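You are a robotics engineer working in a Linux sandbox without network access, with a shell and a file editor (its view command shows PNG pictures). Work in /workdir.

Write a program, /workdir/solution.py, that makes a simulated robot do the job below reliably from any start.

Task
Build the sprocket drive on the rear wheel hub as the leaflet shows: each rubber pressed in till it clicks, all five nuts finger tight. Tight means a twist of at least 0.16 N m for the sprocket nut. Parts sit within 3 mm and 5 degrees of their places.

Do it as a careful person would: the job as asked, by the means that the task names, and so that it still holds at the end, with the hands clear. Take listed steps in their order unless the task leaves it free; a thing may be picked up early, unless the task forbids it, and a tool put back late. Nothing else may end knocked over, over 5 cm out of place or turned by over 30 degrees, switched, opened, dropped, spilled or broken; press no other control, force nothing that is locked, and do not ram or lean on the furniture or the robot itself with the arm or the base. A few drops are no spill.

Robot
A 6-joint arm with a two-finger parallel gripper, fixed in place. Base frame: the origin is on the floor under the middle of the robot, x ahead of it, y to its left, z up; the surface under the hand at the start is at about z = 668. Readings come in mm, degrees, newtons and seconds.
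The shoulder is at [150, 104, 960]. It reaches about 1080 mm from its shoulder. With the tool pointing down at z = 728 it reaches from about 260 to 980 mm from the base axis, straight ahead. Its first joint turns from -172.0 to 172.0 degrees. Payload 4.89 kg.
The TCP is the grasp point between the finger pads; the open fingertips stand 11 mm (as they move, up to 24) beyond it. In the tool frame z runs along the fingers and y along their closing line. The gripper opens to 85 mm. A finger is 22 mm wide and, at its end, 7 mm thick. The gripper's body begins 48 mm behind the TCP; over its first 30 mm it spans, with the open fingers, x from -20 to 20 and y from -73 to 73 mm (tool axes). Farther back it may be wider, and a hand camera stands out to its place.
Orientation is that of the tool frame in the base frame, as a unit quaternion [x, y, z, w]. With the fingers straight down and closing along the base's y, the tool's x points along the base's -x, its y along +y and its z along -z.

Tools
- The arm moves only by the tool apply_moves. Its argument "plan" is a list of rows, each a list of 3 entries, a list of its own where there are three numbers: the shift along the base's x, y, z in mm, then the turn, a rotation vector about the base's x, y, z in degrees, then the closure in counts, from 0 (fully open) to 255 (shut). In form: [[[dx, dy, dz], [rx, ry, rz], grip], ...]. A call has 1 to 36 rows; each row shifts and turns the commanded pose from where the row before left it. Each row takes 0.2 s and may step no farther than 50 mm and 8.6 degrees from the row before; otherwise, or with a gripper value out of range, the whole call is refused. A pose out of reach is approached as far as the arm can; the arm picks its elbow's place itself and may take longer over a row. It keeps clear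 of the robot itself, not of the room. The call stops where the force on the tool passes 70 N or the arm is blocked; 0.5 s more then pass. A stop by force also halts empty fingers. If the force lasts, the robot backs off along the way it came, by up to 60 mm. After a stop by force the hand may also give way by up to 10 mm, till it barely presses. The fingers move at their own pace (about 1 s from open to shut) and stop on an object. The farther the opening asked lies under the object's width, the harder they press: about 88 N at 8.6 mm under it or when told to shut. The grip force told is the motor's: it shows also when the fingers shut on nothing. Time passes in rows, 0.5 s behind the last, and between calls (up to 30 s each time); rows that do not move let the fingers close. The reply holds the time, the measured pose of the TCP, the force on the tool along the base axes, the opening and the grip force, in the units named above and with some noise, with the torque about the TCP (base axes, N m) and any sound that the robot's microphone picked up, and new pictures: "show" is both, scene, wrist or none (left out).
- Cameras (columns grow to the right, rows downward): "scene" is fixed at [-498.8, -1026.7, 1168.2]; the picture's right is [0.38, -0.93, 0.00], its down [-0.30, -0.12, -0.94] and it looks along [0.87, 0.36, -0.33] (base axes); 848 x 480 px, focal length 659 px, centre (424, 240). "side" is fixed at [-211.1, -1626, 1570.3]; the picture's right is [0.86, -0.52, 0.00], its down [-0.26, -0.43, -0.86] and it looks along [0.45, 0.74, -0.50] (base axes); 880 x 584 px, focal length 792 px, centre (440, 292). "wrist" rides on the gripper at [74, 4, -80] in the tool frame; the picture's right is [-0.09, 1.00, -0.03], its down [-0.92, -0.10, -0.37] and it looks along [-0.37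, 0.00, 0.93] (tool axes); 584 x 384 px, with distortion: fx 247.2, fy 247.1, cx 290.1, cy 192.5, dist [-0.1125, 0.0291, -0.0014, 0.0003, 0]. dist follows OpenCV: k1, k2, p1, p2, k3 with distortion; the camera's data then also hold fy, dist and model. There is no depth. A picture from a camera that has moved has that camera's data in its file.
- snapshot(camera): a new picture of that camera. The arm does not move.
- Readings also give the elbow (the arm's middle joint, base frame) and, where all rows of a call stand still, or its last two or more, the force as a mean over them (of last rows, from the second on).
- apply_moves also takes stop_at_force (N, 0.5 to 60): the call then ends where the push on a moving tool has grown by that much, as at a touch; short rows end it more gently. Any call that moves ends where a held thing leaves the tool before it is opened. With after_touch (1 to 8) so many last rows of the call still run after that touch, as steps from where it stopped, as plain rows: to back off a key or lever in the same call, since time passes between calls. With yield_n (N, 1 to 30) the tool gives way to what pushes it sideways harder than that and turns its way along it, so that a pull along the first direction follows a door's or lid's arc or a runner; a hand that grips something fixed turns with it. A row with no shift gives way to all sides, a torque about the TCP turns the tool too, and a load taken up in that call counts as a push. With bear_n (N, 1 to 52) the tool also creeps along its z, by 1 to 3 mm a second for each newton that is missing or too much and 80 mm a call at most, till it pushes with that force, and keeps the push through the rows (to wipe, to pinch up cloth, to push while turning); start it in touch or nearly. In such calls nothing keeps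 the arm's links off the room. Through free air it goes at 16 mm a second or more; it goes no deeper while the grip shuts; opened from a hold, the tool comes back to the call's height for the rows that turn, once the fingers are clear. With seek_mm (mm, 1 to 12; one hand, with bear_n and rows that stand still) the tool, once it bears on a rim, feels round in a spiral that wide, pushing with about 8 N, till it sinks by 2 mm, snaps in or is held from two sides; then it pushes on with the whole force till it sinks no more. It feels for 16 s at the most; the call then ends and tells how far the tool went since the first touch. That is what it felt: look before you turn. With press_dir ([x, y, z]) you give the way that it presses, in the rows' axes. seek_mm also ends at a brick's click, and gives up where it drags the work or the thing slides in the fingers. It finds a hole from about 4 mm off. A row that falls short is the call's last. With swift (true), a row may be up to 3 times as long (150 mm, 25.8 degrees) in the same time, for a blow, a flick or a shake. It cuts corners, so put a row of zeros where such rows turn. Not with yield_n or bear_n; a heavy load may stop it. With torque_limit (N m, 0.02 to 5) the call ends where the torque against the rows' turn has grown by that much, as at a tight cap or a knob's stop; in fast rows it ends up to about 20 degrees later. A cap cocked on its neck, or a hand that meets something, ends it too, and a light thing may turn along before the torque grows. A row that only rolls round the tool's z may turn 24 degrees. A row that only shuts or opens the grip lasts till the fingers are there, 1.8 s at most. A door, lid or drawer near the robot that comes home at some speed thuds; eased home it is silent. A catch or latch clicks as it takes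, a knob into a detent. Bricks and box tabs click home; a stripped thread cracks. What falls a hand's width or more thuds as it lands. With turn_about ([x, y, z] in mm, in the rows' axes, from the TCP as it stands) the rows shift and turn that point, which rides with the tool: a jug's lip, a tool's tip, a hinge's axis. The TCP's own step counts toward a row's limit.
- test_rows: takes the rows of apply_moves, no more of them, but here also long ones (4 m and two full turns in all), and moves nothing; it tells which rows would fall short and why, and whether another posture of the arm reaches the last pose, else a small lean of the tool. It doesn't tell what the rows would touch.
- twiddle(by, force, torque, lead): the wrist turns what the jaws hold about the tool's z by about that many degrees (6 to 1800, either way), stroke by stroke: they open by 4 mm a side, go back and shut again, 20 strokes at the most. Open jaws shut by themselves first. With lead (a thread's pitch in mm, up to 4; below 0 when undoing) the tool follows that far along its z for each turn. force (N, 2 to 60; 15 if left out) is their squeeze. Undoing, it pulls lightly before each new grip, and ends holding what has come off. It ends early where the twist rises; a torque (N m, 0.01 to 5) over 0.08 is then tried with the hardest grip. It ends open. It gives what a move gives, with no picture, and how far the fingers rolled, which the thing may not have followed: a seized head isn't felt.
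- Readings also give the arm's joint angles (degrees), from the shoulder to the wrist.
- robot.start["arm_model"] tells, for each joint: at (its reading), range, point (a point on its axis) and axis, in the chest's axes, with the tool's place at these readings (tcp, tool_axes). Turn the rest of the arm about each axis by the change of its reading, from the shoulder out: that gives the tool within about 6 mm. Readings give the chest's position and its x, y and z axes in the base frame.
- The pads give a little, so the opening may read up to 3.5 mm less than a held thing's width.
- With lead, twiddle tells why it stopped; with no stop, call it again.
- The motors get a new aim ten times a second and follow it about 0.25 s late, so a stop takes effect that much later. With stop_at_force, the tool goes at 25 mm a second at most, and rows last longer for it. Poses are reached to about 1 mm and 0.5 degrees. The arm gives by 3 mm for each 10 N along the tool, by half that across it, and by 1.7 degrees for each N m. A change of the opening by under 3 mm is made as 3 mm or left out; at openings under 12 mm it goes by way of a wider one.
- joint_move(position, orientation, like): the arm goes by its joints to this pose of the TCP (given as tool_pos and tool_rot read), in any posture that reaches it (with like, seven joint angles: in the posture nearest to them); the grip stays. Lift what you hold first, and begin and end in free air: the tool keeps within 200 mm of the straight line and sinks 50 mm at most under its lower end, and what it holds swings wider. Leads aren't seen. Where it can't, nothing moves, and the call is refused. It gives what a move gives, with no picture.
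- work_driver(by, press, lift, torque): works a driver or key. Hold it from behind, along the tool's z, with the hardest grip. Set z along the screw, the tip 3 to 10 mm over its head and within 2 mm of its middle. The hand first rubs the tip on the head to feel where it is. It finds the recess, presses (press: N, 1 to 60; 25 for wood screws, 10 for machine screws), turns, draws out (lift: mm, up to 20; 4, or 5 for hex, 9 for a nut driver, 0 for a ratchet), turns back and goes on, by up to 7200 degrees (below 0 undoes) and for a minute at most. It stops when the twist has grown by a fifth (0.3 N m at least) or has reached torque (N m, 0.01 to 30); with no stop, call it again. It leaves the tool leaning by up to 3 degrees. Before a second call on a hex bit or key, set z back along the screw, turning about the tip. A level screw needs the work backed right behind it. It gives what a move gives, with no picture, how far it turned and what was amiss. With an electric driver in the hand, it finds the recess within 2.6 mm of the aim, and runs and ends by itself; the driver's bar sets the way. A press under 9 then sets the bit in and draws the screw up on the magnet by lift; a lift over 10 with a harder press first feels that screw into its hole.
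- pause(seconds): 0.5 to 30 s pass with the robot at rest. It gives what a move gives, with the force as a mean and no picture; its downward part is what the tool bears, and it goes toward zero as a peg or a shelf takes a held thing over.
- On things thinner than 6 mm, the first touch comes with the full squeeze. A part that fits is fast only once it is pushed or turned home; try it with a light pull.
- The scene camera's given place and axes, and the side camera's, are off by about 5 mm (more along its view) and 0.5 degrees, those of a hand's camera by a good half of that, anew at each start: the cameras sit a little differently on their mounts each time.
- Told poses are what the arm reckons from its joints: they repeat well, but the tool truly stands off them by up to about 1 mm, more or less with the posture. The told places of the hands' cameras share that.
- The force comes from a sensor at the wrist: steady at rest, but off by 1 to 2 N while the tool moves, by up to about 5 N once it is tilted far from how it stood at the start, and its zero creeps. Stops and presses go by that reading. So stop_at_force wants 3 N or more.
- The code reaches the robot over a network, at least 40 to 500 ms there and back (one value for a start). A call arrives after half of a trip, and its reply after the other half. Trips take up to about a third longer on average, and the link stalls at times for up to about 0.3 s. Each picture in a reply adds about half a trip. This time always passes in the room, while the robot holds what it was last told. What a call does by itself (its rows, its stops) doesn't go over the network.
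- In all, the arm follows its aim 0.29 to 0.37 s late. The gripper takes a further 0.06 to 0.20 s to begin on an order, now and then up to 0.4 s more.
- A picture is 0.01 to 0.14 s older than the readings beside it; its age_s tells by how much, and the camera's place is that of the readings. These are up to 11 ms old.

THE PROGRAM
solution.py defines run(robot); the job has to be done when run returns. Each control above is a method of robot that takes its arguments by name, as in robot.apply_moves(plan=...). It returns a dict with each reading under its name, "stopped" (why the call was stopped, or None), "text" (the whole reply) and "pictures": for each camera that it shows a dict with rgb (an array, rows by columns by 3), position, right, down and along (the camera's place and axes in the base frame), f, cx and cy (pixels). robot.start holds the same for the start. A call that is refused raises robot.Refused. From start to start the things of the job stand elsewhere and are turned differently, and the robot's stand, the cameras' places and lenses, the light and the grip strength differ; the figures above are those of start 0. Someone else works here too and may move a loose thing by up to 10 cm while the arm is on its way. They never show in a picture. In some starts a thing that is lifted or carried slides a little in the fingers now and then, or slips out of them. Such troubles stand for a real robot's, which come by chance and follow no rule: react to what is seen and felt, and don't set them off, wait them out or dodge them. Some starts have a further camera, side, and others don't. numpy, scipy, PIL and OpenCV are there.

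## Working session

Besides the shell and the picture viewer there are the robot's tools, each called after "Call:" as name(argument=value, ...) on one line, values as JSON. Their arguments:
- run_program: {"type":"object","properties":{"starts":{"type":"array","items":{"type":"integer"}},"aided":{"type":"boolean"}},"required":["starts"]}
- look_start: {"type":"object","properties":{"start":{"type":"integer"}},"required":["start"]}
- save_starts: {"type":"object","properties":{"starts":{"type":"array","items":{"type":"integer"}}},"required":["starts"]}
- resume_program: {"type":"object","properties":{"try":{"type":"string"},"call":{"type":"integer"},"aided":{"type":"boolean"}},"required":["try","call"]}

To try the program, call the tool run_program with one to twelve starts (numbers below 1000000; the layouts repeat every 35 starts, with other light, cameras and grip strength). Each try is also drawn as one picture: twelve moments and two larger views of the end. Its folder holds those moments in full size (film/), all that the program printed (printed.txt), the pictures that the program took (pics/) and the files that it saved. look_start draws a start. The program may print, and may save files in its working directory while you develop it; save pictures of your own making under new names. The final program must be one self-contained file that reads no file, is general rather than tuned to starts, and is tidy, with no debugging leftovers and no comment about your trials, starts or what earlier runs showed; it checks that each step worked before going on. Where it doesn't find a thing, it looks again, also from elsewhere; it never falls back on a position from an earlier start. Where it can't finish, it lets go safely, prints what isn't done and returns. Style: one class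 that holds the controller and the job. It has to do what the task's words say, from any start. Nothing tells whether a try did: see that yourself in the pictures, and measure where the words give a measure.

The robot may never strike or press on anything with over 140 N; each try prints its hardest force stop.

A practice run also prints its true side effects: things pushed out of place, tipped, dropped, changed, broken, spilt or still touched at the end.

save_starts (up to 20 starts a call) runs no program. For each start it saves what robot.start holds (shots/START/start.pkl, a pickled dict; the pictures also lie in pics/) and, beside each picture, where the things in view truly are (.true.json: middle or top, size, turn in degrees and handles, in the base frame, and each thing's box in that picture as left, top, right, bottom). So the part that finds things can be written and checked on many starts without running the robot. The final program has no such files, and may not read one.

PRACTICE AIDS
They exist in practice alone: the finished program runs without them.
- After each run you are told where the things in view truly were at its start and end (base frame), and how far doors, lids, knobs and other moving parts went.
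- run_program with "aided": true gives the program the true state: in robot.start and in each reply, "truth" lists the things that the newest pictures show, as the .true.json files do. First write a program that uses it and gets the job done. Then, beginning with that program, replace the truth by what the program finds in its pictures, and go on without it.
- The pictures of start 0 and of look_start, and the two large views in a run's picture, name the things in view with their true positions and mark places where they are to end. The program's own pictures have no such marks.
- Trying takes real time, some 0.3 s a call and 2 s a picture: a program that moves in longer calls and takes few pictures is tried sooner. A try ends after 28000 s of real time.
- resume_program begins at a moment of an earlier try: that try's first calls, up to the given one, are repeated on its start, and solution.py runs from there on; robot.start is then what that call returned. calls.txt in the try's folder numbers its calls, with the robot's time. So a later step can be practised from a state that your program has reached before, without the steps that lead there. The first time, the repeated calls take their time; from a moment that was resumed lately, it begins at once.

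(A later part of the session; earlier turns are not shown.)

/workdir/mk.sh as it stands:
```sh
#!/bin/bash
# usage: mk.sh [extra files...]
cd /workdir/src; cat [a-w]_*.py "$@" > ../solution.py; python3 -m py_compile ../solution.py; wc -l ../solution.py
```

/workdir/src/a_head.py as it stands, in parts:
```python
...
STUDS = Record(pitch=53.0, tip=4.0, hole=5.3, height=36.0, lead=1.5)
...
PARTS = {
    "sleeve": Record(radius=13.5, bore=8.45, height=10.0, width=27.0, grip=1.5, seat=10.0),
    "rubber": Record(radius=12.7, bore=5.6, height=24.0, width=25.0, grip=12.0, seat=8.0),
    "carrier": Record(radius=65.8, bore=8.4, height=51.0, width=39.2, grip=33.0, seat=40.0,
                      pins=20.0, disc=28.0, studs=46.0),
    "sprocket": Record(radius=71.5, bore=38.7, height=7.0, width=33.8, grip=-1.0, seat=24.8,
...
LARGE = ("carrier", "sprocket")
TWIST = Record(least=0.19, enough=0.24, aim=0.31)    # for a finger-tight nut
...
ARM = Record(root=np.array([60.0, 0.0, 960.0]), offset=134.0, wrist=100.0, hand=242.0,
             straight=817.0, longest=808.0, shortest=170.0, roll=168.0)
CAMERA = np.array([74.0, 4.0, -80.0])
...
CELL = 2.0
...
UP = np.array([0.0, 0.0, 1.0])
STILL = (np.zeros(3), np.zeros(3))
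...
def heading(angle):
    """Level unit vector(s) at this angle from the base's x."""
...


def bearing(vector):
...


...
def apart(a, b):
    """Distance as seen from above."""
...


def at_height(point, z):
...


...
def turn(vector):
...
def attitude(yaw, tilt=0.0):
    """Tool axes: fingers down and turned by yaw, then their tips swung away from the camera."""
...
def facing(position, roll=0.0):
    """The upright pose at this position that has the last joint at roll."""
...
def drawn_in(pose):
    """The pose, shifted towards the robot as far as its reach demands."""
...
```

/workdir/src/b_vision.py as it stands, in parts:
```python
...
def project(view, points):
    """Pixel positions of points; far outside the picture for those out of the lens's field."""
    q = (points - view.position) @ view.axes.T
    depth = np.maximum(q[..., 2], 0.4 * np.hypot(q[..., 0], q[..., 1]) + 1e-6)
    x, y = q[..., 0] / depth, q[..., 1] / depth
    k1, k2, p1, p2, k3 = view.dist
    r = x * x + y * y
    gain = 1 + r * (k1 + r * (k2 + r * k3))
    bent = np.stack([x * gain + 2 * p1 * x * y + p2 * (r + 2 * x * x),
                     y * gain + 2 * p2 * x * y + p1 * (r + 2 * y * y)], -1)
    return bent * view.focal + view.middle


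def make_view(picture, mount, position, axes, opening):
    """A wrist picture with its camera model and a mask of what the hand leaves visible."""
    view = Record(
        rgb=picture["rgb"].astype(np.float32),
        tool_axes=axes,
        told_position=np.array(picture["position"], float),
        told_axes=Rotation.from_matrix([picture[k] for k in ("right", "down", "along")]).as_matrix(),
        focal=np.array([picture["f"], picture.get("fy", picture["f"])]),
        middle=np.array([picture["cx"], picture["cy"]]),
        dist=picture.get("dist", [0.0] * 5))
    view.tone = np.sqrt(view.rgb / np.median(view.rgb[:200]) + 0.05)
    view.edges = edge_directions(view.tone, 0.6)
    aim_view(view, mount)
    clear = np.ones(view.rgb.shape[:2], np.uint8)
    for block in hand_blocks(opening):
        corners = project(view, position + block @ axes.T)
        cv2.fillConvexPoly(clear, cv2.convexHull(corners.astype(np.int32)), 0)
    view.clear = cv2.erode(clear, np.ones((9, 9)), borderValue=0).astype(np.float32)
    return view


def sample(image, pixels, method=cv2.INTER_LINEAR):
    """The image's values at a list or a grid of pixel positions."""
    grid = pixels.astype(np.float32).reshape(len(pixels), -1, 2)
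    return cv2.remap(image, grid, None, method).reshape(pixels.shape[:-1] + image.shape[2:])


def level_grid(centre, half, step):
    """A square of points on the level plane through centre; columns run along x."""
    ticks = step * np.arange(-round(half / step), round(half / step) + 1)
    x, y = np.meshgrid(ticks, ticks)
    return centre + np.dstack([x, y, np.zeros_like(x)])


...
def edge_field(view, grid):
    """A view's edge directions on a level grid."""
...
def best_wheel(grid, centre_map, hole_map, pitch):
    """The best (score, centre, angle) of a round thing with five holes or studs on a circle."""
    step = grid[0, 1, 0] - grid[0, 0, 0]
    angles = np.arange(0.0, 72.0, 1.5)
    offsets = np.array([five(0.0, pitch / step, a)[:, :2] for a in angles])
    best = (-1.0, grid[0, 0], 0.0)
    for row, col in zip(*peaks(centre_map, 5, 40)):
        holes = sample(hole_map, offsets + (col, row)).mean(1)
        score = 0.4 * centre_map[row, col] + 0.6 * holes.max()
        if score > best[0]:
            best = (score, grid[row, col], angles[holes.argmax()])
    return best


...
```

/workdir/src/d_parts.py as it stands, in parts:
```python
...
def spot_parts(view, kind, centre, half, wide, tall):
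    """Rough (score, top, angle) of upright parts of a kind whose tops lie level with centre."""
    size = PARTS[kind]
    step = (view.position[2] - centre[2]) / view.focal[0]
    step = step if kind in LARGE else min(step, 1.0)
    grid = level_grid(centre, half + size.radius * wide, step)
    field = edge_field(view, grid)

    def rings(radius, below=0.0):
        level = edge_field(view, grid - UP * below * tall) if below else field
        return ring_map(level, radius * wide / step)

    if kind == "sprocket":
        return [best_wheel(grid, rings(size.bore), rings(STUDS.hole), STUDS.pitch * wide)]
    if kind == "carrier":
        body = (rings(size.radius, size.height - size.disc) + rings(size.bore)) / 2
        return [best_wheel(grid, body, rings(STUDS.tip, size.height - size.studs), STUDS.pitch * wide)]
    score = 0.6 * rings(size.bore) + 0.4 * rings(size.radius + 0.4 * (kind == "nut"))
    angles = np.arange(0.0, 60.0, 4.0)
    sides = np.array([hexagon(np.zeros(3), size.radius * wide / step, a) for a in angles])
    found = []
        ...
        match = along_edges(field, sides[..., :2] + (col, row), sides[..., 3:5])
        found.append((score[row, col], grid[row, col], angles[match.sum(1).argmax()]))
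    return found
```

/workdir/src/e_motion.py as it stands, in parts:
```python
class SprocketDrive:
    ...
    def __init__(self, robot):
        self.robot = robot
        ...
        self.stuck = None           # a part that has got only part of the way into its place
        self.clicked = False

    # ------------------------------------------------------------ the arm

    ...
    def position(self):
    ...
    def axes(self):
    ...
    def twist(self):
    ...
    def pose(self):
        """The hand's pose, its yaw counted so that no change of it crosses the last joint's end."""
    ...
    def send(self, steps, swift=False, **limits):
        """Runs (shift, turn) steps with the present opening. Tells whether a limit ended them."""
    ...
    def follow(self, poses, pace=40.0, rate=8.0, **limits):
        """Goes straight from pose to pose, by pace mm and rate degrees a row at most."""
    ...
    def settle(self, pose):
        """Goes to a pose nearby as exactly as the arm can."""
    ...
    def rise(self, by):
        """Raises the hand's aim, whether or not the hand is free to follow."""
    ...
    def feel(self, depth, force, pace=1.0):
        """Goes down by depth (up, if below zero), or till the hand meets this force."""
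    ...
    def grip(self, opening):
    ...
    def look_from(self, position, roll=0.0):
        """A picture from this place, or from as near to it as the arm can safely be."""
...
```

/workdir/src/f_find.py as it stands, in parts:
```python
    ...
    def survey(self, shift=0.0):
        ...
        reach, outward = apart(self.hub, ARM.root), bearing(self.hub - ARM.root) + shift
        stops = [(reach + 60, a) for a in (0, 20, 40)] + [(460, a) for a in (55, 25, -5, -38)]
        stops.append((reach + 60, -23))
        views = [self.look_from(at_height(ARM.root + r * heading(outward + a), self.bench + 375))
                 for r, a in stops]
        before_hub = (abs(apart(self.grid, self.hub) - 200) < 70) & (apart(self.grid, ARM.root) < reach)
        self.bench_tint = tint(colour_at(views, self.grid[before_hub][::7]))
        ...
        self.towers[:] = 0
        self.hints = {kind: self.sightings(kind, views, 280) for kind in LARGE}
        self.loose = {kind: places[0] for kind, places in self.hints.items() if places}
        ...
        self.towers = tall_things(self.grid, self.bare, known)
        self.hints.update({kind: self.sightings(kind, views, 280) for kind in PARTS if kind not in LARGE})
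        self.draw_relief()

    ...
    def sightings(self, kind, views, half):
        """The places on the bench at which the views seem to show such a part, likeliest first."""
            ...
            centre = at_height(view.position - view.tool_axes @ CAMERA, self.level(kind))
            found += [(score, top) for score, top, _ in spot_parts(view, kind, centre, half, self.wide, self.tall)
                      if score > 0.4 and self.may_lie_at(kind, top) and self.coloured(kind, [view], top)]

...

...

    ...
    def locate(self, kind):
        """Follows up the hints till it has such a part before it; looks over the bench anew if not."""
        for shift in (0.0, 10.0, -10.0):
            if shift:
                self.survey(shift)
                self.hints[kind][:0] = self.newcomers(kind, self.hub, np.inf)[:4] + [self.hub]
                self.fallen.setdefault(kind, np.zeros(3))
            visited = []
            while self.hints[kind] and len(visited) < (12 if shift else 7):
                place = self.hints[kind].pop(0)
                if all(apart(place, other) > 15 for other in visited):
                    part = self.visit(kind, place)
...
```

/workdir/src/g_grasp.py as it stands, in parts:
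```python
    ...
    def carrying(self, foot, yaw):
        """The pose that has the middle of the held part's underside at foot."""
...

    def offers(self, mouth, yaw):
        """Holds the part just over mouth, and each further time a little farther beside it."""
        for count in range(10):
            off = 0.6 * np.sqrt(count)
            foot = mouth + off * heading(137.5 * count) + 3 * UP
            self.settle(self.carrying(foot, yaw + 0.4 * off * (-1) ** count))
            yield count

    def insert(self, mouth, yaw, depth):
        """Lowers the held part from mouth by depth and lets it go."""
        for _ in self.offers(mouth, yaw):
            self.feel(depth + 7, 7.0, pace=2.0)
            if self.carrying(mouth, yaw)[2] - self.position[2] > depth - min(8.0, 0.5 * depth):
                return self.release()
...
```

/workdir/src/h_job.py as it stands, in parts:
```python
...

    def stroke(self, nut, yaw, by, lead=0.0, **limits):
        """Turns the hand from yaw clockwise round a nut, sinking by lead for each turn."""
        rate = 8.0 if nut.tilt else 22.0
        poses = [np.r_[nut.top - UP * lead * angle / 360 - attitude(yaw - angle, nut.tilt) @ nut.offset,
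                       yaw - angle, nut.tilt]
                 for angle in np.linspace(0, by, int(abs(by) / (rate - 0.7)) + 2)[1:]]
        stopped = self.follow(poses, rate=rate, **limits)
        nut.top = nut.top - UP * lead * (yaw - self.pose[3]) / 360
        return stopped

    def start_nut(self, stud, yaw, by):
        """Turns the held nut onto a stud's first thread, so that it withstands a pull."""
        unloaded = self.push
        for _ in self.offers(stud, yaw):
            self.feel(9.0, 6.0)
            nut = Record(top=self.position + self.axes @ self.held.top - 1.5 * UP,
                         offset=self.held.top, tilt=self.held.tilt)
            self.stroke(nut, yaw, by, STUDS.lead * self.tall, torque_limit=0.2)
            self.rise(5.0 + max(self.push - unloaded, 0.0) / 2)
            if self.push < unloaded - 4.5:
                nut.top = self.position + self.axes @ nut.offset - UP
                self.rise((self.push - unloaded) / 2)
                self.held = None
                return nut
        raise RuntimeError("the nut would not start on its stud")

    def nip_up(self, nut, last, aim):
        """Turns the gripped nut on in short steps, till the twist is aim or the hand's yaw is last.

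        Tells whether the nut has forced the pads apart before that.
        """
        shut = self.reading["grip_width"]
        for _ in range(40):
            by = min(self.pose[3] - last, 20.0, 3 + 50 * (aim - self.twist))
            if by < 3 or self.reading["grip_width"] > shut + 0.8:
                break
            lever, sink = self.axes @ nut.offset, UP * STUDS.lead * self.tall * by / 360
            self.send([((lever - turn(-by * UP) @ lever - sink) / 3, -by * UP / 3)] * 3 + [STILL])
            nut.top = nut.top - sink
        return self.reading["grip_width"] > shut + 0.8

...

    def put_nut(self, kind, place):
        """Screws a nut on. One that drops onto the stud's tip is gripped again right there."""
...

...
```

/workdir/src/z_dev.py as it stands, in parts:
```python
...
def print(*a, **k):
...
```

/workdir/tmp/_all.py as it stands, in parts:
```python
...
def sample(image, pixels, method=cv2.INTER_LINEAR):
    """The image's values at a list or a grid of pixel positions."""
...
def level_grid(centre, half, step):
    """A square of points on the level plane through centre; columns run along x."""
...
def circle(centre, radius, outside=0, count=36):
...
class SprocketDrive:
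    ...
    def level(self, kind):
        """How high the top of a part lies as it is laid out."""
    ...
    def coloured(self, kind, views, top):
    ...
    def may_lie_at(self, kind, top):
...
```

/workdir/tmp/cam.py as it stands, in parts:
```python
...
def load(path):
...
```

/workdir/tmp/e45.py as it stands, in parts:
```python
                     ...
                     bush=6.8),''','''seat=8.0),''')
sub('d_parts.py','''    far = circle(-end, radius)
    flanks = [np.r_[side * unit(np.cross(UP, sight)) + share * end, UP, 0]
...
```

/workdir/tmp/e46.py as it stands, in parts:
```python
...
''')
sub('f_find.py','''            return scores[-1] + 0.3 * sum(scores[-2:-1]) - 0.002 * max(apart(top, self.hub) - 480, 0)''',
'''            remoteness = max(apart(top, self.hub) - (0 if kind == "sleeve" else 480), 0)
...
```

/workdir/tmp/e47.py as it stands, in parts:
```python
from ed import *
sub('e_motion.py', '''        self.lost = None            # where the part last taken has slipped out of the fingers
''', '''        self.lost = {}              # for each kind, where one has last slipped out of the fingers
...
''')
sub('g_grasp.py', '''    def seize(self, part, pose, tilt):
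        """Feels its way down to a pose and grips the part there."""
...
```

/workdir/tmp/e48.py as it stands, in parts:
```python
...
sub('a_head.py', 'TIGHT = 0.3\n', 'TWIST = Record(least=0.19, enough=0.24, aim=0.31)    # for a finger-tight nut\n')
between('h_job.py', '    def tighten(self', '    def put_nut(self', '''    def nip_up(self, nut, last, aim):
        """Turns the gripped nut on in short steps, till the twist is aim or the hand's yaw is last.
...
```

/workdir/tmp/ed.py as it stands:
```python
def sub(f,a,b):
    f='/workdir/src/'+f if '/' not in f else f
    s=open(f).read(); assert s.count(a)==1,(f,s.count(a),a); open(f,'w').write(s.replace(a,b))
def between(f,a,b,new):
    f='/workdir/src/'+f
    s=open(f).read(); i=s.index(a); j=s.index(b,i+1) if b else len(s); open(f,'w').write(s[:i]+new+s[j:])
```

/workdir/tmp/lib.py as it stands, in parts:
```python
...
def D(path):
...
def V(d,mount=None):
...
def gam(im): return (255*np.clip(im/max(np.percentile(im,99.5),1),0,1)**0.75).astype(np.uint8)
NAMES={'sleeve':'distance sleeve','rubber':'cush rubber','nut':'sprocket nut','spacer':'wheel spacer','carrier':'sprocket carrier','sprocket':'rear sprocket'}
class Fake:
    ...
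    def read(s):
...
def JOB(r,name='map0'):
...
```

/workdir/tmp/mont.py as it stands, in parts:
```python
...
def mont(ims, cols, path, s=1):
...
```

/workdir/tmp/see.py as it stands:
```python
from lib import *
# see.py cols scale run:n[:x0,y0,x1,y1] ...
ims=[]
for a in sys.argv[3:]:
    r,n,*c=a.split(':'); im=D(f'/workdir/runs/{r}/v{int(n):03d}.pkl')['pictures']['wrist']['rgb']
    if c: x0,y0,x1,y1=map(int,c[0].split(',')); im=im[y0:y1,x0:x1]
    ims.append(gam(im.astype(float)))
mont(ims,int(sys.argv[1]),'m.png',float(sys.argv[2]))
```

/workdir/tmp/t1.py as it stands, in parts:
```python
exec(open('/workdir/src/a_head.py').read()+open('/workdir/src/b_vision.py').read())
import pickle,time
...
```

```bash
cd /workdir; python3 - <<'EOF'
import re,glob,numpy as np
for r in ['020_start122','020_start125','020_start128','019_start12','019_start4']:
    A=open('runs/'+r+'/log.txt').read().split('\n'); cur=None; print(r)
    for l in A+['put_rubber>hover_over>travel d[0 0 0] j0 F[0,0,0] w0 f0']:
        if 'put_rubber>hover_over>travel' in l:
            if cur and len(cur)>2: print('  ',*cur[:12])
            d0=np.array(re.search(r'd\[([^]]*)\]',l)[1].split(),float); cur=[f"{d0[:2]} "+re.search(r' j(\S+)',l)[0]+re.search(r' w(\S+) f(\S+)',l)[0]]
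        if 'put_rubber>insert>feel' in l:
            d=np.array(re.search(r'd\[([^]]*)\]',l)[1].split(),float)-d0
            cur.append('(%.1f %.1f|%.1f)'%(d[0],d[1],-d[2]-10))
EOF
cd tmp; python3 see.py 3 3 020_start122:33:210,150,370,290 020_start122:37:210,150,370,290 020_start122:41:210,150,370,290; grep -A1 "put_rubber>hover_over>look" ../runs/020_start122/log.txt | grep look | cut -c1-14 | tr '\n' ' '
```

```text
020_start122
   [-38.27 -20.42]  j96.0 w24.8 f92.6 (1.2 -0.3|1.4) (-0.2 0.4|1.2) (1.1 -1.2|-0.1) (1.2 0.6|1.3) (-0.9 -0.5|0.1) (1.8 -0.5|0.8) (0.6 0.2|1.5) (0.1 -1.5|0.0) (2.2 0.6|0.6) (-0.9 0.9|0.9)
   [-38.27 -20.52]  j-83.5 w26.0 f92.6 (0.1 -0.1|1.9) (0.8 0.5|1.4) (0.1 -0.9|1.7) (0.7 0.3|1.4) (-0.8 -0.9|1.7) (1.4 -0.6|0.7) (0.0 1.1|1.7) (-0.7 -1.7|1.0) (1.3 0.6|0.9) (-0.3 0.4|2.1)
   [43.13 -6.12]  j-42.3 w25.5 f92.8 (-0.3 0.2|1.4) (-0.1 0.7|2.5) (0.0 -1.0|0.3) (0.5 1.2|1.5) (-0.7 0.5|2.3) (0.5 -0.2|1.1) (-0.7 1.1|1.7) (-0.7 -0.7|0.6) (1.3 0.8|0.7) (-0.9 0.9|2.5)
   [43.23 -6.02]  j137.7 w25.3 f93.4 (0.2 0.1|1.8) (-0.6 0.5|1.4) (0.3 -0.5|1.0) (0.7 0.4|11.0)
020_start125
   [ 12.94 -39.55]  j25.5 w24.8 f89.0 (0.3 -1.1|2.1) (0.5 -0.6|2.5) (0.1 -1.3|2.0) (0.8 -0.5|2.0) (-0.7 -0.9|2.1) (1.4 -1.7|1.2) (-0.2 -0.5|2.3) (-0.6 -2.0|1.1) (1.7 -0.8|1.3) (-1.2 -0.7|1.5)
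020_start128
   [-32.82 -21.17]  j-68.5 w22.5 f50.0 (0.3 0.4|1.2) (-0.4 0.6|10.9)
019_start12
   [22.34 35.68]  j-114.9 w22.0 f67.4 (-0.3 0.3|1.7) (-0.3 0.5|1.6) (0.0 -0.2|1.6) (0.9 0.8|-1.0) (-1.0 0.5|1.6) (1.9 0.1|-2.7) (-0.8 0.5|1.7) (-0.4 -0.3|1.4) (1.9 0.7|-2.6) (-1.5 0.6|1.8)
   [-26.76  31.98]  j-10.4 w23.2 f78.2 (-0.3 0.5|3.0) (-0.1 0.2|2.7) (-0.2 0.1|2.7) (0.4 0.5|10.5)
019_start4
   [37.    1.58]  j134.6 w21.6 f43.5 (0.3 0.2|2.4) (-0.1 0.5|8.9)
   [ 8.7  36.68]  j-116.7 w21.6 f43.9 (1.3 -0.8|1.2) (0.2 -0.8|8.9)
   [-31.4   20.58]  j-12.4 w21.9 f44.3 (-0.3 -0.8|1.2) (-0.1 -0.7|11.3)
   [-28.5  -23.32]  j-66.6 w21.6 f44.1 (-0.5 0.0|0.5) (-0.7 0.1|0.8) (-0.4 -1.0|0.3) (-0.1 0.4|0.2) (-1.4 -0.9|10.4)
   [ 13.1  -34.02]  j-136.8 w21.3 f43.7 (0.2 -0.2|1.8) (-0.1 -0.2|8.8)
   look v029 p    look v033 p    look v037 p    look v041 p    look v045 p    look v049 p    look v055 p    look v059 p 
```

View /workdir/tmp/m.png

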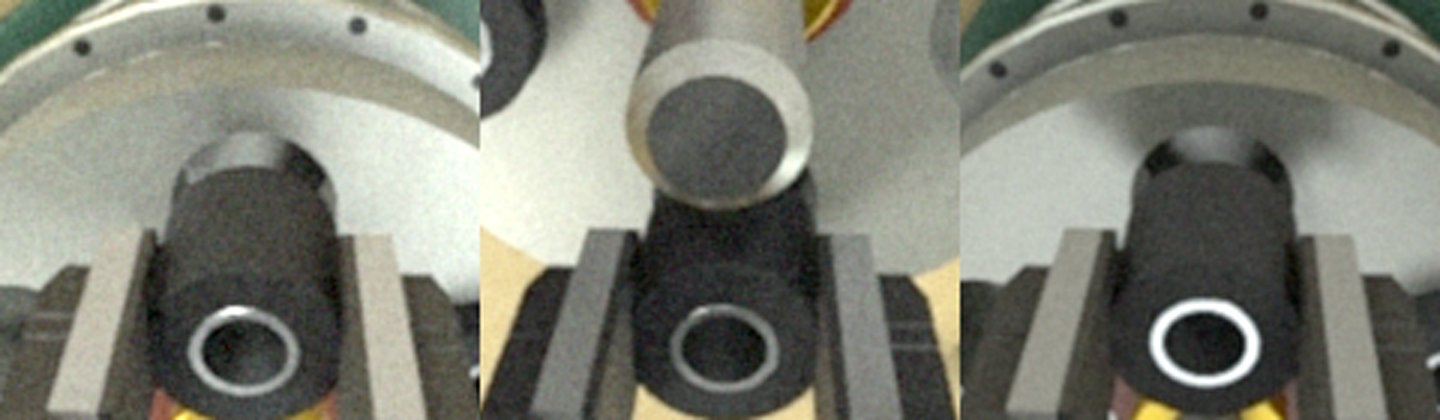

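```bash
cd /workdir/tmp; cat > e49.py <<'EOF'
from ed import *
sub('b_vision.py','''    q = (points - view.position) @ view.axes.T
''','''    if points.size > 100000:    # in pieces, to spare memory
        return np.concatenate([project(view, half).astype(np.float32) for half in np.array_split(points, 2)])
    q = (points - view.position) @ view.axes.T
''')
sub('b_vision.py','best = (score, grid[row, col], angles','best = (score, grid[row, col].copy(), angles')
sub('d_parts.py','found.append((score[row, col], grid[row, col], angles','found.append((score[row, col], grid[row, col].copy(), angles')
sub('g_grasp.py','''    def offers(self, mouth, yaw):
        """Holds the part just over mouth, and each further time a little farther beside it."""
        for count in range(10):
            off = 0.6 * np.sqrt(count)
            foot = mouth + off * heading(137.5 * count) + 3 * UP
            self.settle(self.carrying(foot, yaw + 0.4 * off * (-1) ** count))
            yield count
''','''    def offers(self, mouth, yaw):
        """Holds the part just over mouth, and each further time a little more shifted and turned."""
        wiggle = 3.5 if self.held.kind == "rubber" else 0.4
        for count in range(10):
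            off = 0.6 * np.sqrt(count)
            foot = mouth + off * heading(137.5 * count) + 3 * UP
            self.settle(self.carrying(foot, yaw + wiggle * off * (-1) ** count))
            yield count
''')
sub('g_grasp.py','''        for _ in self.offers(mouth, yaw):
            self.feel(depth + 7, 7.0, pace=2.0)
''','''        force = 18.0 if self.held.kind == "rubber" else 7.0
        for count in self.offers(mouth, yaw):
            self.feel(depth + 7, force + min(count, 5), pace=2.0)
''')
sub('e_motion.py','''        self.clicked = False
''','''        self.clicked = False
        self.turned = []            # how far each nut was turned till it was tight
''')
between('h_job.py','    def stroke(self','    def put_nut(self','''    def stroke(self, nut, yaw, by, lead=0.0, **limits):
        """Turns the hand from yaw clockwise round a nut, sinking by lead for each turn."""
        rate = 8.0 if nut.tilt else 22.0
        poses = [np.r_[nut.top - UP * lead * angle / 360 - attitude(yaw - angle, nut.tilt) @ nut.offset,
                       yaw - angle, nut.tilt]
                 for angle in np.linspace(0, by, int(abs(by) / (rate - 0.7)) + 2)[1:]]
        self.follow(poses, rate=rate, **limits)

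    def start_nut(self, stud, yaw, by):
        """Turns the held nut onto a stud's first thread, so that it withstands a pull."""
        unloaded = self.push
        for _ in self.offers(stud, yaw):
            self.feel(9.0, 6.0)
            nut = Record(top=self.position + self.axes @ self.held.top - 1.5 * UP,
                         offset=self.held.top, tilt=self.held.tilt, turned=by)
            self.stroke(nut, yaw, by, STUDS.lead * self.tall, torque_limit=0.2)
            self.rise(5.0 + max(self.push - unloaded, 0.0) / 2)
            if self.push < unloaded - 4.5:
                self.rise((self.push - unloaded) / 2)
                nut.top, self.held = self.position + self.axes @ nut.offset, None
                return nut
        raise RuntimeError("the nut would not start on its stud")

    def nip_up(self, nut, last, aim):
        """Turns the gripped nut on in short steps, till the twist is aim or the hand's yaw is last.

        Tells whether the nut has forced the pads apart before that.
        """
        shut = self.reading["grip_width"]
        for _ in range(40):
            by = min(self.pose[3] - last, 16.0, 3 + 45 * (aim - self.twist))
            if by < 3 or self.reading["grip_width"] > shut + 0.8:
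                break
            lever, sink = self.axes @ nut.offset, UP * STUDS.lead * self.tall * by / 360
            self.send([((lever - turn(-by * UP) @ lever - sink) / 2, -by * UP / 2)] * 2 + [STILL])
        return self.reading["grip_width"] > shut + 0.8

    def tighten(self, nut, yaw, by):
        """Runs a started nut down, in strokes from yaw, till it takes the finger-tight twist.

        The last turns go in short steps, because a stop would turn the nut back a little.
        """
        width, lead = PARTS["nut"].width * self.wide, STUDS.lead * self.tall
        aim, forced = TWIST.aim, False
        for _ in range(4500 // by):
            loaded = self.twist
            self.grip(width + 9)
            if loaded - self.twist > (TWIST.least if forced else TWIST.enough):
                return self.turned.append(nut.turned)
            if loaded > aim:
                aim = self.twist + TWIST.aim
            back = 60 * ((yaw - self.pose[3] + 5) // 60)
            first = yaw if abs(self.pose[3] + back - yaw) < 2 else self.pose[3] + back
            self.stroke(nut, first - back, -back)
            self.grip(width - 12)
            loose = min(min(self.turned, default=1700.0) - 120 - nut.turned, by + first - yaw)
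            if loose > 30:
                self.stroke(nut, first, loose, lead, torque_limit=0.15)
            forced = self.nip_up(nut, yaw - by, aim)
            nut.turned += first - self.pose[3]
            nut.top = nut.top - UP * lead * (first - self.pose[3]) / 360
        raise LookupError("a nut did not get tight")

''')
EOF
python3 e49.py; python3 t50.py; cd ..; grep -h "start_nut>rise" runs/020*/log.txt runs/019*/log.txt | awk 'NR%2==1' | grep -oE 'F\[[^]]*\]' | sed -E 's/.*, (.*)\]/\1/' | sort -n | tr '\n' ' '
```

```text
py 12 12 shared 7 0.0s
import 96 95 shared 47 0.5s
spot_hub 144 124 shared 56 2.7s
grid 160 160 shared 56 2.7s
map_bench 292 249 shared 57 3.8s
sightings 368 249 shared 57 7.4s
sightings 368 249 shared 57 8.7s
tall 368 249 shared 57 8.8s
sightings 368 288 shared 57 9.9s
sightings 368 249 shared 57 11.2s
sightings 368 287 shared 57 12.3s
sightings 368 289 shared 57 13.5s
free 368 289 shared 58 13.5s
{'carrier': [834.7, 30.4], 'sprocket': [771.2, -412.4], 'sleeve': [615.9, -74.8], 'rubber': [903.1, -124.0], 'nut': [548.9, -237.4], 'spacer': [539.9, -424.4]} 219907 6.028152e+07
-10.8 -10.4 -9.1 -9.0 -9.0 -8.8 -8.4 -8.3 -8.3 -8.2 -8.2 -8.1 -8.1 -8.1 -8.1 -8.1 -8.0 -8.0 -7.9 -7.9 -7.8 -7.8 -7.7 -7.6 -7.5 -7.5 -7.5 -7.5 -7.4 -7.4 -7.3 -7.3 -7.2 -7.2 -7.1 -7.0 -7.0 -6.8 -6.8 -6.7 -6.6 -6.5 -6.4 -6.3 -6.3 -6.3 -6.1 -6.0 -6.0 -6.0 -5.8 -5.7 -5.7 -5.6 -5.6 
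```

```bash
cd /workdir/tmp; cat > e50.py <<'EOF'
from ed import *
sub('h_job.py','unloaded - 4.5','unloaded - 3.0')
sub('b_vision.py','''    x, y = np.meshgrid(ticks, ticks)
    return centre + np.dstack([x, y, np.zeros_like(x)])
''','''    grid = np.empty((len(ticks), len(ticks), 3), np.float32)
    grid[..., 0], grid[..., 1], grid[..., 2] = centre[0] + ticks, centre[1] + ticks[:, None], centre[2]
    return grid
''')
sub('b_vision.py','rgb=picture["rgb"].astype(np.float32),','rgb=np.asarray(picture["rgb"]),')
sub('b_vision.py','view.tone = np.sqrt(view.rgb / np.median(view.rgb[:200]) + 0.05)','view.tone = np.sqrt(view.rgb / max(np.median(view.rgb[:200]), 1.0) + 0.05).astype(np.float32)')
sub('b_vision.py','''    grid = pixels.astype(np.float32).reshape(len(pixels), -1, 2)
''','''    image, grid = np.asarray(image, np.float32), np.float32(pixels).reshape(len(pixels), -1, 2)
''')
sub('d_parts.py','edge_field(view, grid - UP * below * tall)','edge_field(view, grid - np.float32(UP * below * tall))')
sub('f_find.py','''            found += [(score, top) for score, top, _ in spot_parts(view, kind, centre, half, self.wide, self.tall)
                      if score''','''            spots = spot_parts(view, kind, centre, min(half, view.position[2] - centre[2]), self.wide, self.tall)
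            found += [(score, top) for score, top, _ in spots
                      if score''')
EOF
python3 e50.py; python3 t50.py | tr '\n' ';'
```

```text
py 12 12 shared 7 0.0s;import 96 95 shared 47 0.5s;spot_hub 137 124 shared 56 2.6s;grid 153 145 shared 56 2.6s;map_bench 260 250 shared 57 3.6s;sightings 287 249 shared 57 6.2s;sightings 287 233 shared 57 7.4s;tall 287 238 shared 57 7.5s;sightings 287 249 shared 57 8.7s;sightings 287 249 shared 57 9.8s;sightings 287 249 shared 57 10.8s;sightings 287 249 shared 57 11.9s;free 287 249 shared 58 12.0s;{'carrier': [834.7000122070312, 30.399999618530273], 'sprocket': [771.2000122070312, -412.3999938964844], 'sleeve': [615.9000244140625, -74.80000305175781], 'rubber': [903.0999755859375, -124.0], 'nut': [548.9000244140625, -237.39999389648438], 'spacer': [539.9000244140625, -424.3999938964844]} 219912 6.028206e+07;
```

```bash
cd /workdir; cat > tl.py <<'EOF'
import re,sys
last=None;out=[]
for l in open(f'/workdir/runs/{sys.argv[1]}/log.txt'):
    m=re.match(r'(\d+) t(\d+) (\S+)',l)
    if l.startswith('PRINT'): out.append('!'+l[6:-1][-28:]); continue
    if not m: continue
    c=m[3].split('>'); k=next((w for w in ('survey','find_on_hub','find_fallen','stand_up','lay_down','put_down','visit','pick','insert','start_nut','tighten','press_home') if w in c),None)
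    if k and k!=last: out.append(f'{k[:9]}@{m[2]}'); last=k
print(' '.join(out))
EOF
python3 tl.py 020_start128
```

```text
survey@64 visit@132 pick@142 insert@159 press_hom@174 visit@191 pick@202 put_down@217 visit@227 pick@238 insert@257 press_hom@267 visit@286 pick@296 ! slipped out of the fingers. press_hom@312 !er is not felt in its place. visit@340 find_on_h@349 find_fall@376 visit@395 pick@406 insert@422 press_hom@431 !er is not felt in its place. visit@481 find_on_h@490 find_fall@518 visit@539 find_fall@548 stand_up@569 visit@590 lay_down@601 visit@626 find_fall@641 stand_up@662 visit@687 pick@698 insert@715 press_hom@728 visit@749 pick@762 ! slipped out of the fingers. visit@779 find_fall@790 visit@808 pick@818 insert@837 press_hom@847 visit@864 find_fall@904 visit@927 find_fall@946 visit@964 survey@999 visit@1055 find_on_h@1070 find_fall@1100 visit@1120 find_on_h@1148 find_fall@1177 visit@1225 find_on_h@1242 visit@1270 find_on_h@1299 find_fall@1330 visit@1349 find_fall@1360 visit@1380 find_on_h@1389 visit@1416 find_on_h@1425 visit@1450 find_fall@1462 visit@1481 survey@1508 visit@1565 find_fall@1575 visit@1584 pick@1594 insert@1613 press_hom@1620 visit@1642 pick@1656 put_down@1672 visit@1682 pick@1693 put_down@1705 visit@1716 pick@1742 insert@1756 press_hom@1770 visit@1784 pick@1795 ! slipped out of the fingers. visit@1812 pick@1823 insert@1839 press_hom@1846 visit@1895 pick@1906 start_nut@1921 tighten@1936 press_hom@2046 visit@2063 pick@2074 start_nut@2092 tighten@2104 press_hom@2181 visit@2198 pick@2208 start_nut@2228 tighten@2240 press_hom@2323 visit@2338 pick@2349 start_nut@2371 tighten@2382 press_hom@2474 visit@2490 pick@2512 start_nut@2530 tighten@2543 press_hom@2640 visit@2653 pick@2664 insert@2678 press_hom@2698 !The sprocket drive is built.
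```

```bash
cd /workdir; cat > vis.py <<'EOF'
import re,sys,numpy as np
t=0;a,b=int(sys.argv[2]),int(sys.argv[3]);prev='';look=''
for l in open(f'/workdir/runs/{sys.argv[1]}/log.txt'):
    m=re.match(r'(\d+) t(\d+) (\S+) d(\[[^]]*\])',l)
    if m: t=int(m[2]); d=m[4]
    if a<=t<=b:
        if l.startswith('   measure') and prev.startswith('   look') and 'look_round' in prev:
            print(t,prev.split()[1],np.array(d[1:-1].split(),float)[:2].round(),re.sub(r' +',' ',re.sub(r' a\S+ lean\[[^]]*\]','',l[11:-1])))
        if l.startswith('   lying') or l.startswith('   survey'): print(l[:90].rstrip())
    prev=l
EOF
python3 vis.py 020_start128 330 1600 | cut -c1-130; cd tmp; python3 - <<'EOF'
from lib import *
for f in sorted(glob.glob('/workdir/runs/020_start128/map*.z')):
    J=JOB('020_start128',os.path.basename(f)[:-2]); print(f[-8:],[(h-J.hub)[:2].round().tolist() for h in J.hints['rubber'][:14]])
EOF
```

```text
346 v038 [-30.  26.] rubber q0.00 d[-29.98 25.4 -38.45] err[-45.06 -10.62 -44.92] yaw114.0 tilt0
402 v047 [-133.  -79.] rubber q0.86 d[-132.94 -79.85 -38.94] err[-0.02 1.13 0.59] yaw154.0 tilt0
487 v051 [-33. -22.] rubber q0.00 d[-33.42 -20.66 -38.45] err[ -3.51 -45.69 -44.92] yaw104.0 tilt0
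545 v060 [-136.  -12.] rubber q0.00 d[-135.87 -11.77 -38.45] err[104.05 -8.79 0.08] yaw80.0 tilt90
   lying rubber (np.float64(0.6767627216347806), array([ 320.22, -449.5 ,  673.08]), np.fl
597 v066 [-306.  -28.] rubber q0.75 d[-304.88 -27.86 -39.16] 
632 v068 [-238.  -41.] rubber q0.22 d[-245.43 -43.58 -36.63] err[-6.52 -3.61 1.9 ] yaw87.0 tilt90
   lying rubber (np.float64(0.5794002805763366), array([ 320.7 , -486.05,  673.08]), np.fl
694 v074 [-202.   21.] rubber q0.84 d[-203.9 19.73 -39.05] err[0.02 0.71 0.48] yaw17.0 tilt0
757 v078 [ 80. 326.] rubber q0.86 d[ 80.42 326.31 -39.22] err[-0.67 0.28 0.3 ] yaw172.0 tilt0
786 v081 [ 74. 148.] rubber q0.07 d[ 84.37 148.85 -38.61] err[ 0.29 -60.18 0.91] yaw161.0 tilt0
815 v087 [ 84. 210.] rubber q0.87 d[ 83.51 209.64 -38.96] err[-0.58 0.61 0.56] yaw161.0 tilt0
871 v091 [ -95. -369.] rubber q0.21 d[ -73.72 -398.76 -38.4 ] err[ -83.8 -359.79 -44.87] yaw-116.0 tilt0
883 v093 [-78. -62.] rubber q0.21 d[-84.59 -68.77 -41.8 ] err[-51.67 -47.8 -48.27] yaw10.0 tilt0
895 v095 [-113. -307.] rubber q0.29 d[-115.06 -313.13 -40.25] err[-125.14 -274.15 -46.73] yaw-116.0 tilt0
938 v101 [95.  2.] rubber q0.27 d[ 94.24 3.95 -43.55] err[ 79.16 -32.08 -50.03] yaw114.0 tilt0
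971 v107 [-100. -171.] rubber q0.28 d[ -98.79 -174. -37.67] err[ -65.88 -153.03 -44.15] yaw10.0 tilt0
982 v109 [-251. -147.] rubber q0.28 d[-248.23 -145.71 -37.28] err[-215.31 -124.73 -43.75] yaw10.0 tilt0
993 v111 [ -53. -341.] rubber q0.30 d[ -22.17 -386.7 -40.04] err[ -32.25 -347.72 -46.51] yaw-116.0 tilt0
   survey [ 559.92 -447.03  721.13] 0.9137977029101719 0.8838429391911024 661.471826799728
1062 v125 [-0. -0.] rubber q0.00 d[ 0. 0. -38.45] err[ 29.92 -25.03 -44.92] yaw104.0 tilt0
1127 v134 [ -93. -367.] rubber q0.24 d[ -73.6 -399.08 -39.71] err[ -83.68 -360.11 -46.19] yaw-116.0 tilt0
1140 v136 [84.  9.] rubber q0.23 d[ 94.32 6.45 -37.36] err[ 79.24 -29.58 -43.83] yaw114.0 tilt0
1233 v149 [ 30. -72.] rubber q0.00 d[ 30.7 -71.55 -38.45] err[ 20.61 -32.58 -44.92] yaw-116.0 tilt0
1276 v154 [284. 115.] rubber q0.00 d[432.18 51.58 -38.45] err[417.1 15.56 -44.92] yaw114.0 tilt0
1293 v156 [52. 45.] rubber q0.00 d[ 51.21 46.28 -38.45] err[ 36.13 10.26 -44.92] yaw114.0 tilt0
1356 v165 [166. -64.] rubber q0.12 d[155.89 -56.98 -34.28] err[145.8 -18.01 -40.76] yaw-116.0 tilt0
1386 v171 [-73. -28.] rubber q0.00 d[-73.97 -27.52 -38.45] err[-41.05 -6.55 -44.92] yaw10.0 tilt0
1422 v176 [-70.  30.] rubber q0.00 d[-69.63 29.78 -38.45] err[-39.71 4.76 -44.92] yaw104.0 tilt0
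1457 v181 [ -97. -173.] rubber q0.23 d[ -99.23 -172.97 -38.16] err[ -66.31 -152. -44.64] yaw10.0 tilt0
   lying rubber (np.float64(0.19035794313052765), array([ 540.01, -686.81,  673.08]), np.f
1488 v187 [-200. -110.] rubber q0.26 d[-198.64 -109.74 -38.06] err[-165.72 -88.77 -44.53] yaw10.0 tilt0
1500 v189 [ -16. -105.] rubber q0.01 d[ -20.05 -113.39 -38.15] err[-30.13 -74.42 -44.63] yaw-116.0 tilt0
   survey [ 559.92 -447.03  721.13] 0.9137977029101719 0.8838429391911024 661.471826799728
1571 v203 [-319.  224.] rubber q0.11 d[-314.53 205.6 -35.67] err[-16.62 0.57 3.85] yaw20.0 tilt0
1590 v209 [-298.  206.] rubber q0.79 d[-298.62 206.18 -39.18] err[-0.7 1.15 0.35] yaw20.0 tilt0
map022.z [[44.0, 205.0], [-252.0, -28.0], [-133.0, -79.0], [79.0, 325.0], [-82.0, -396.0], [-78.0, -62.0], [-113.0, -308.0], [95.0, 1.0], [-100.0, -170.0], [-251.0, -147.0], [-197.0, -107.0], [-60.0, 67.0], [-19.0, -383.0], [-21.0, -300.0]]
map123.z [[-79.0, -394.0], [85.0, 8.0], [31.0, -72.0], [432.0, 52.0], [51.0, 46.0], [166.0, -65.0], [-74.0, -28.0], [-70.0, 30.0], [-97.0, -173.0], [-200.0, -110.0], [-248.0, -144.0], [302.0, 401.0], [-110.0, -307.0], [-79.0, -72.0]]
map201.z [[-79.0, -394.0], [-117.0, -309.0], [-73.0, -15.0], [-69.0, 42.0], [92.0, 5.0], [-248.0, -144.0], [-201.0, -109.0], [42.0, -57.0], [-103.0, -173.0], [-81.0, -72.0], [-27.0, 63.0], [-98.0, -298.0], [-17.0, -380.0], [-61.0, 66.0]]
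```

```bash
cd /workdir/tmp; cat > t51.py <<'EOF'
from lib import *
r='020_start128'; J=JOB(r,'map022'); P=at_height([262,-242],J.level('rubber')); ims=[]
for n in range(9,23):
    d=D(f'/workdir/runs/{r}/v{n:03d}.pkl')
    if 'survey' not in d['by']: continue
    v=V(d); px=project(v,P[None])[0]
    if 0<px[0]<584 and 0<px[1]<384:
        c=at_height(v.position-v.tool_axes@CAMERA,J.level('rubber'))
        s=[(round(float(s),2),i,J.may_lie_at('rubber',t),J.coloured('rubber',[v],t)) for i,(s,t,_) in enumerate(spot_parts(v,'rubber',c,280,J.wide,J.tall)) if apart(t,P)<8]
        print(n,px,(P-c)[:2],s); im=gam(v.rgb.astype(float)); cv2.circle(im,tuple(px.astype(int)),20,(255,0,0),1); ims.append(im)
m=np.dstack([J.bare*200,np.minimum(J.towers,255),J.bare*0]).astype(np.uint8); cv2.circle(m,tuple(((P-J.grid[0,0])[:2]/CELL).astype(int)),12,(0,0,255),2)
mont(ims[:2]+[cv2.resize(m,(384,384))],3,'m.png',1)
EOF
python3 t51.py
```

```text
16 [266.28   1.54] [-110.61   93.59] []
19 [175.26 369.23] [-358.01  209.66] []
22 [512.12 324.14] [-292.88  265.78] []
```

View /workdir/tmp/m.png

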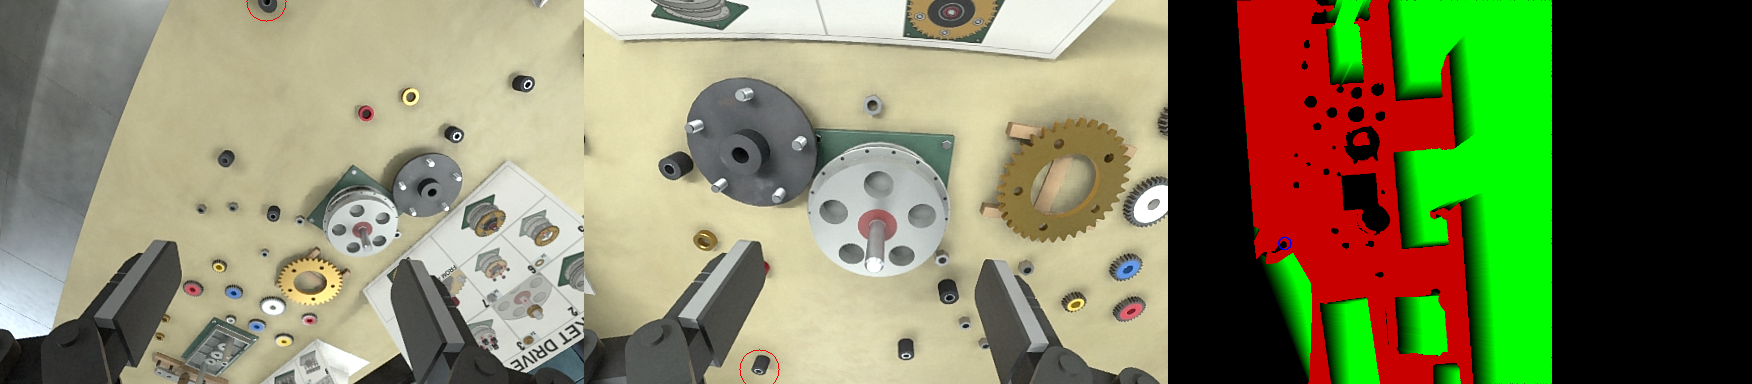

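```bash
cd /workdir/tmp; cat > t52.py <<'EOF'
from lib import *
d0=D('/workdir/runs/020_start128/v016.pkl'); v=V(d0); A0=v.tool_axes; p0=np.array(d0['tool_pos'])
def seen(pose,P):
    A=attitude(*pose[3:]); Q=(P-pose[:3])@A@A0.T+p0; px=project(v,Q)
    eye=pose[:3]+A@CAMERA; ob=np.degrees(np.arctan2(apart(P,eye),eye[2]-P[:,2]))
    return np.where((sample(cv2.erode(v.clear,np.ones((21,21)),borderValue=0),px)>.99)&(abs(P-pose[:3])[:,:2].max(1)<280),ob,99)
def stops(reach,new):
    s=[(reach+60,a,0) for a in (0,20,40)]+[(460,a,0) for a in (55,25,-5,-38)]+[(reach+60,-23,0)]
    return s+new(reach)
bad={}
for s in range(35):
    T={}
    for f in glob.glob(f'/workdir/shots/{s}/**/*.true.json',recursive=True):
        j=json.load(open(f)); j=j if isinstance(j,list) else j['things']
        for t in j: T[t['name'],tuple(t['centre'])]=t
    P=np.array([c for n,c in T if n in NAMES.values()]); L=[t for (n,c),t in T.items() if n=='hub leaflet']
    if not L: continue
    L=L[0]; hub=np.array(L['centre'])-262*heading(L['yaw']+90); bench=P[:,2].min()-5
    reach,out=apart(hub,ARM.root),bearing(hub-ARM.root); row=[]
    for new in (lambda r:[],lambda r:[(390,a,160) for a in (-25,30)]+[(r+60,-43,0)]):
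        o=np.sort([seen(facing(drawn_in(facing(at_height(ARM.root+r*heading(out+a),bench+375)))[:3],roll),P) for r,a,roll in stops(reach,new)],0)
        k=o[0].argmax(); row.append(f"worst {o[0,k]:.0f} r{apart(P[k],ARM.root):.0f} a{bearing(P[k]-ARM.root)-out:.0f} single {(o[1]>45).sum()}")
    ang=[bearing(p-ARM.root)-out for p in P]
    if apart(P,ARM.root).min()<420 or int(row[0].split()[1])>30: print(s,len(P),f'reach{reach:.0f} rmin{apart(P,ARM.root).min():.0f} a{min(ang):.0f}..{max(ang):.0f}',' | '.join(row))
EOF
python3 t52.py
```

```text
(no output)
```

```bash
cd /workdir/tmp; ls ../shots/3 ../shots/3/pics; python3 - <<'EOF'
s=open('t52.py').read()
s=s.replace("""    if not L: continue
    L=L[0]; hub=np.array(L['centre'])-262*heading(L['yaw']+90); bench""","""    hub=np.mean([c for n,c in T if n in ('sprocket carrier','rear sprocket')],0); bench""")
open('t52.py','w').write(s)
EOF
python3 t52.py
```

```text
../shots/3:
pics
start.pkl

../shots/3/pics:
000_scene.json
000_scene.png
000_scene.true.json
000_side.json
000_side.png
000_side.true.json
000_wrist.json
000_wrist.png
000_wrist.true.json
0 14 reach870 rmin508 a-28..14 worst 36 r702 a-12 single 6 | worst 36 r702 a-12 single 4
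1 14 reach861 rmin592 a-24..16 worst 34 r686 a4 single 3 | worst 34 r686 a4 single 2
2 14 reach820 rmin509 a-24..13 worst 34 r984 a-9 single 3 | worst 34 r984 a-9 single 3
3 14 reach718 rmin344 a-27..36 worst 28 r619 a23 single 2 | worst 28 r619 a23 single 1
4 14 reach743 rmin354 a-24..22 worst 34 r654 a13 single 1 | worst 34 r654 a13 single 1
5 14 reach693 rmin392 a-28..37 worst 25 r583 a37 single 0 | worst 25 r583 a37 single 0
6 14 reach765 rmin518 a-16..12 worst 34 r670 a-13 single 1 | worst 34 r670 a-13 single 1
7 14 reach824 rmin451 a-25..25 worst 35 r676 a10 single 6 | worst 35 r676 a10 single 5
9 14 reach718 rmin369 a-28..14 worst 30 r602 a14 single 0 | worst 30 r602 a14 single 0
11 14 reach850 rmin546 a-22..21 worst 35 r666 a-19 single 1 | worst 35 r666 a-19 single 1
12 14 reach771 rmin414 a-22..15 worst 30 r646 a1 single 1 | worst 30 r646 a1 single 1
13 14 reach835 rmin542 a-12..25 worst 32 r633 a13 single 1 | worst 32 r633 a13 single 1
14 14 reach732 rmin463 a-30..17 worst 32 r638 a-16 single 0 | worst 32 r638 a-16 single 0
15 14 reach718 rmin373 a-19..25 worst 25 r558 a-19 single 1 | worst 25 r558 a-19 single 0
16 14 reach765 rmin492 a-30..27 worst 34 r661 a-19 single 4 | worst 34 r661 a-19 single 2
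17 14 reach830 rmin485 a-29..18 worst 33 r682 a-4 single 3 | worst 33 r682 a-4 single 2
18 14 reach707 rmin406 a-38..40 worst 31 r639 a-21 single 0 | worst 31 r639 a-21 single 0
20 14 reach768 rmin517 a-25..15 worst 35 r694 a-10 single 4 | worst 35 r694 a-10 single 4
21 14 reach731 rmin507 a-22..28 worst 33 r657 a-15 single 1 | worst 33 r657 a-15 single 1
22 14 reach865 rmin595 a-28..13 worst 35 r975 a-9 single 3 | worst 35 r975 a-9 single 2
23 14 reach724 rmin315 a-25..30 worst 99 r315 a-8 single 2 | worst 33 r655 a11 single 1
24 14 reach859 rmin491 a-24..12 worst 35 r1020 a-8 single 5 | worst 35 r1020 a-8 single 4
25 14 reach659 rmin469 a-24..28 worst 35 r930 a-14 single 1 | worst 35 r930 a-14 single 0
26 14 reach752 rmin493 a-19..27 worst 33 r649 a16 single 2 | worst 33 r649 a16 single 1
27 14 reach674 rmin363 a-25..23 worst 26 r580 a19 single 0 | worst 26 r580 a19 single 0
28 14 reach820 rmin395 a-33..18 worst 99 r1009 a-12 single 2 | worst 99 r1009 a-12 single 2
29 14 reach841 rmin546 a-26..24 worst 31 r643 a11 single 2 | worst 31 r643 a11 single 1
30 14 reach737 rmin457 a-28..24 worst 33 r664 a-13 single 1 | worst 33 r664 a-13 single 1
31 14 reach812 rmin565 a-27..16 worst 31 r968 a1 single 4 | worst 31 r968 a1 single 3
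32 14 reach852 rmin537 a-28..24 worst 32 r953 a-14 single 1 | worst 32 r953 a-14 single 0
33 14 reach793 rmin426 a-30..25 worst 32 r881 a-13 single 1 | worst 32 r881 a-13 single 0
34 14 reach915 rmin462 a-28..13 worst 99 r1044 a-10 single 2 | worst 99 r1044 a-10 single 2
```

```bash
cd /workdir/tmp; python3 - <<'EOF'
s=open('t52.py').read(); exec(s[:s.index('def stops')])
opts={'old':lambda R:[(R+60,a) for a in (0,20,40,-23)]+[(460,a) for a in (55,25,-5,-38)],
'A':lambda R:[(360,a) for a in (-35,5,45)]+[(600,a) for a in (44,22,0,-22,-44)]+[(820,a) for a in (-32,-16,0,16,32)],
'B':lambda R:[(360,a) for a in (-40,0,40)]+[(600,a) for a in (40,20,0,-20,-40)]+[(840,a) for a in (-28,-14,0,14,28,)],
'C':lambda R:[(340,a) for a in (-40,-5,30)]+[(580,a) for a in (44,22,0,-22,-44)]+[(840,a) for a in (-30,-18,-6,6,18,30)]}
for R,bench in ((640,680),(760,850),(850,700),(850,850)):
    hub=at_height(ARM.root+R*heading(0),bench+15); P=level_grid(hub,450,10).reshape(-1,3).astype(float); r=apart(P,ARM.root); P=P[(apart(P,hub)<440)&(r>240)&(r<min(R+230,1050))]
    row=[]
    for k,f in opts.items():
        o=np.sort([seen(facing(drawn_in(facing(at_height(ARM.root+r*heading(a),bench+375)))[:3]),P) for r,a in f(R)],0)
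        row.append(f"{k} none{(o[0]>90).mean():.3f} >30:{(o[0]>30).mean():.2f} 2nd>42:{(o[1]>42).mean():.2f}")
    print(R,bench,' | '.join(row))
EOF
```

```text
640 680 old none0.064 >30:0.07 2nd>42:0.15 | A none0.000 >30:0.00 2nd>42:0.03 | B none0.000 >30:0.00 2nd>42:0.03 | C none0.000 >30:0.00 2nd>42:0.02
760 850 old none0.000 >30:0.15 2nd>42:0.15 | A none0.000 >30:0.14 2nd>42:0.02 | B none0.000 >30:0.14 2nd>42:0.00 | C none0.000 >30:0.14 2nd>42:0.00
850 700 old none0.000 >30:0.22 2nd>42:0.24 | A none0.000 >30:0.12 2nd>42:0.01 | B none0.000 >30:0.08 2nd>42:0.00 | C none0.000 >30:0.08 2nd>42:0.00
850 850 old none0.046 >30:0.28 2nd>42:0.26 | A none0.037 >30:0.27 2nd>42:0.12 | B none0.038 >30:0.27 2nd>42:0.10 | C none0.032 >30:0.26 2nd>42:0.08
```

```bash
cd /workdir/tmp; cat > e51.py <<'EOF'
from ed import *
sub('f_find.py','''        stops = [(reach + 60, a) for a in (0, 20, 40)] + [(460, a) for a in (55, 25, -5, -38)]
        stops.append((reach + 60, -23))
        views = [self.look_from(at_height(ARM.root + r * heading(outward + a), self.bench + 375))
                 for r, a in stops]
''','''        arcs = {340: range(-40, 31, 35), 580: range(44, -45, -22), 840: range(-30, 31, 12)}
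        views = [self.look_from(at_height(ARM.root + radius * heading(outward + angle), self.bench + 375))
                 for radius, angles in arcs.items() for angle in angles]
''')
sub('f_find.py','self.sightings(kind, views, 280) for kind in LARGE','self.sightings(kind, views, 320) for kind in LARGE')
sub('f_find.py','self.sightings(kind, views, 280) for kind in PARTS','self.sightings(kind, views, 320) for kind in PARTS')
sub('f_find.py','''        for shift in (0.0, 10.0, -10.0):
            if shift:
''','''        visited = []
        for shift, visits in ((0.0, 7), (7.0, 18), (-7.0, 12)):
            if shift:
''')
sub('f_find.py','''            visited = []
            while self.hints[kind] and len(visited) < (12 if shift else 7):
''','''            if shift < 0:
                visited = []
            while self.hints[kind] and len(visited) < visits:
''')
EOF
python3 e51.py; cd ..; ./mk.sh z_dev.py
```

```text
1556 ../solution.py
```

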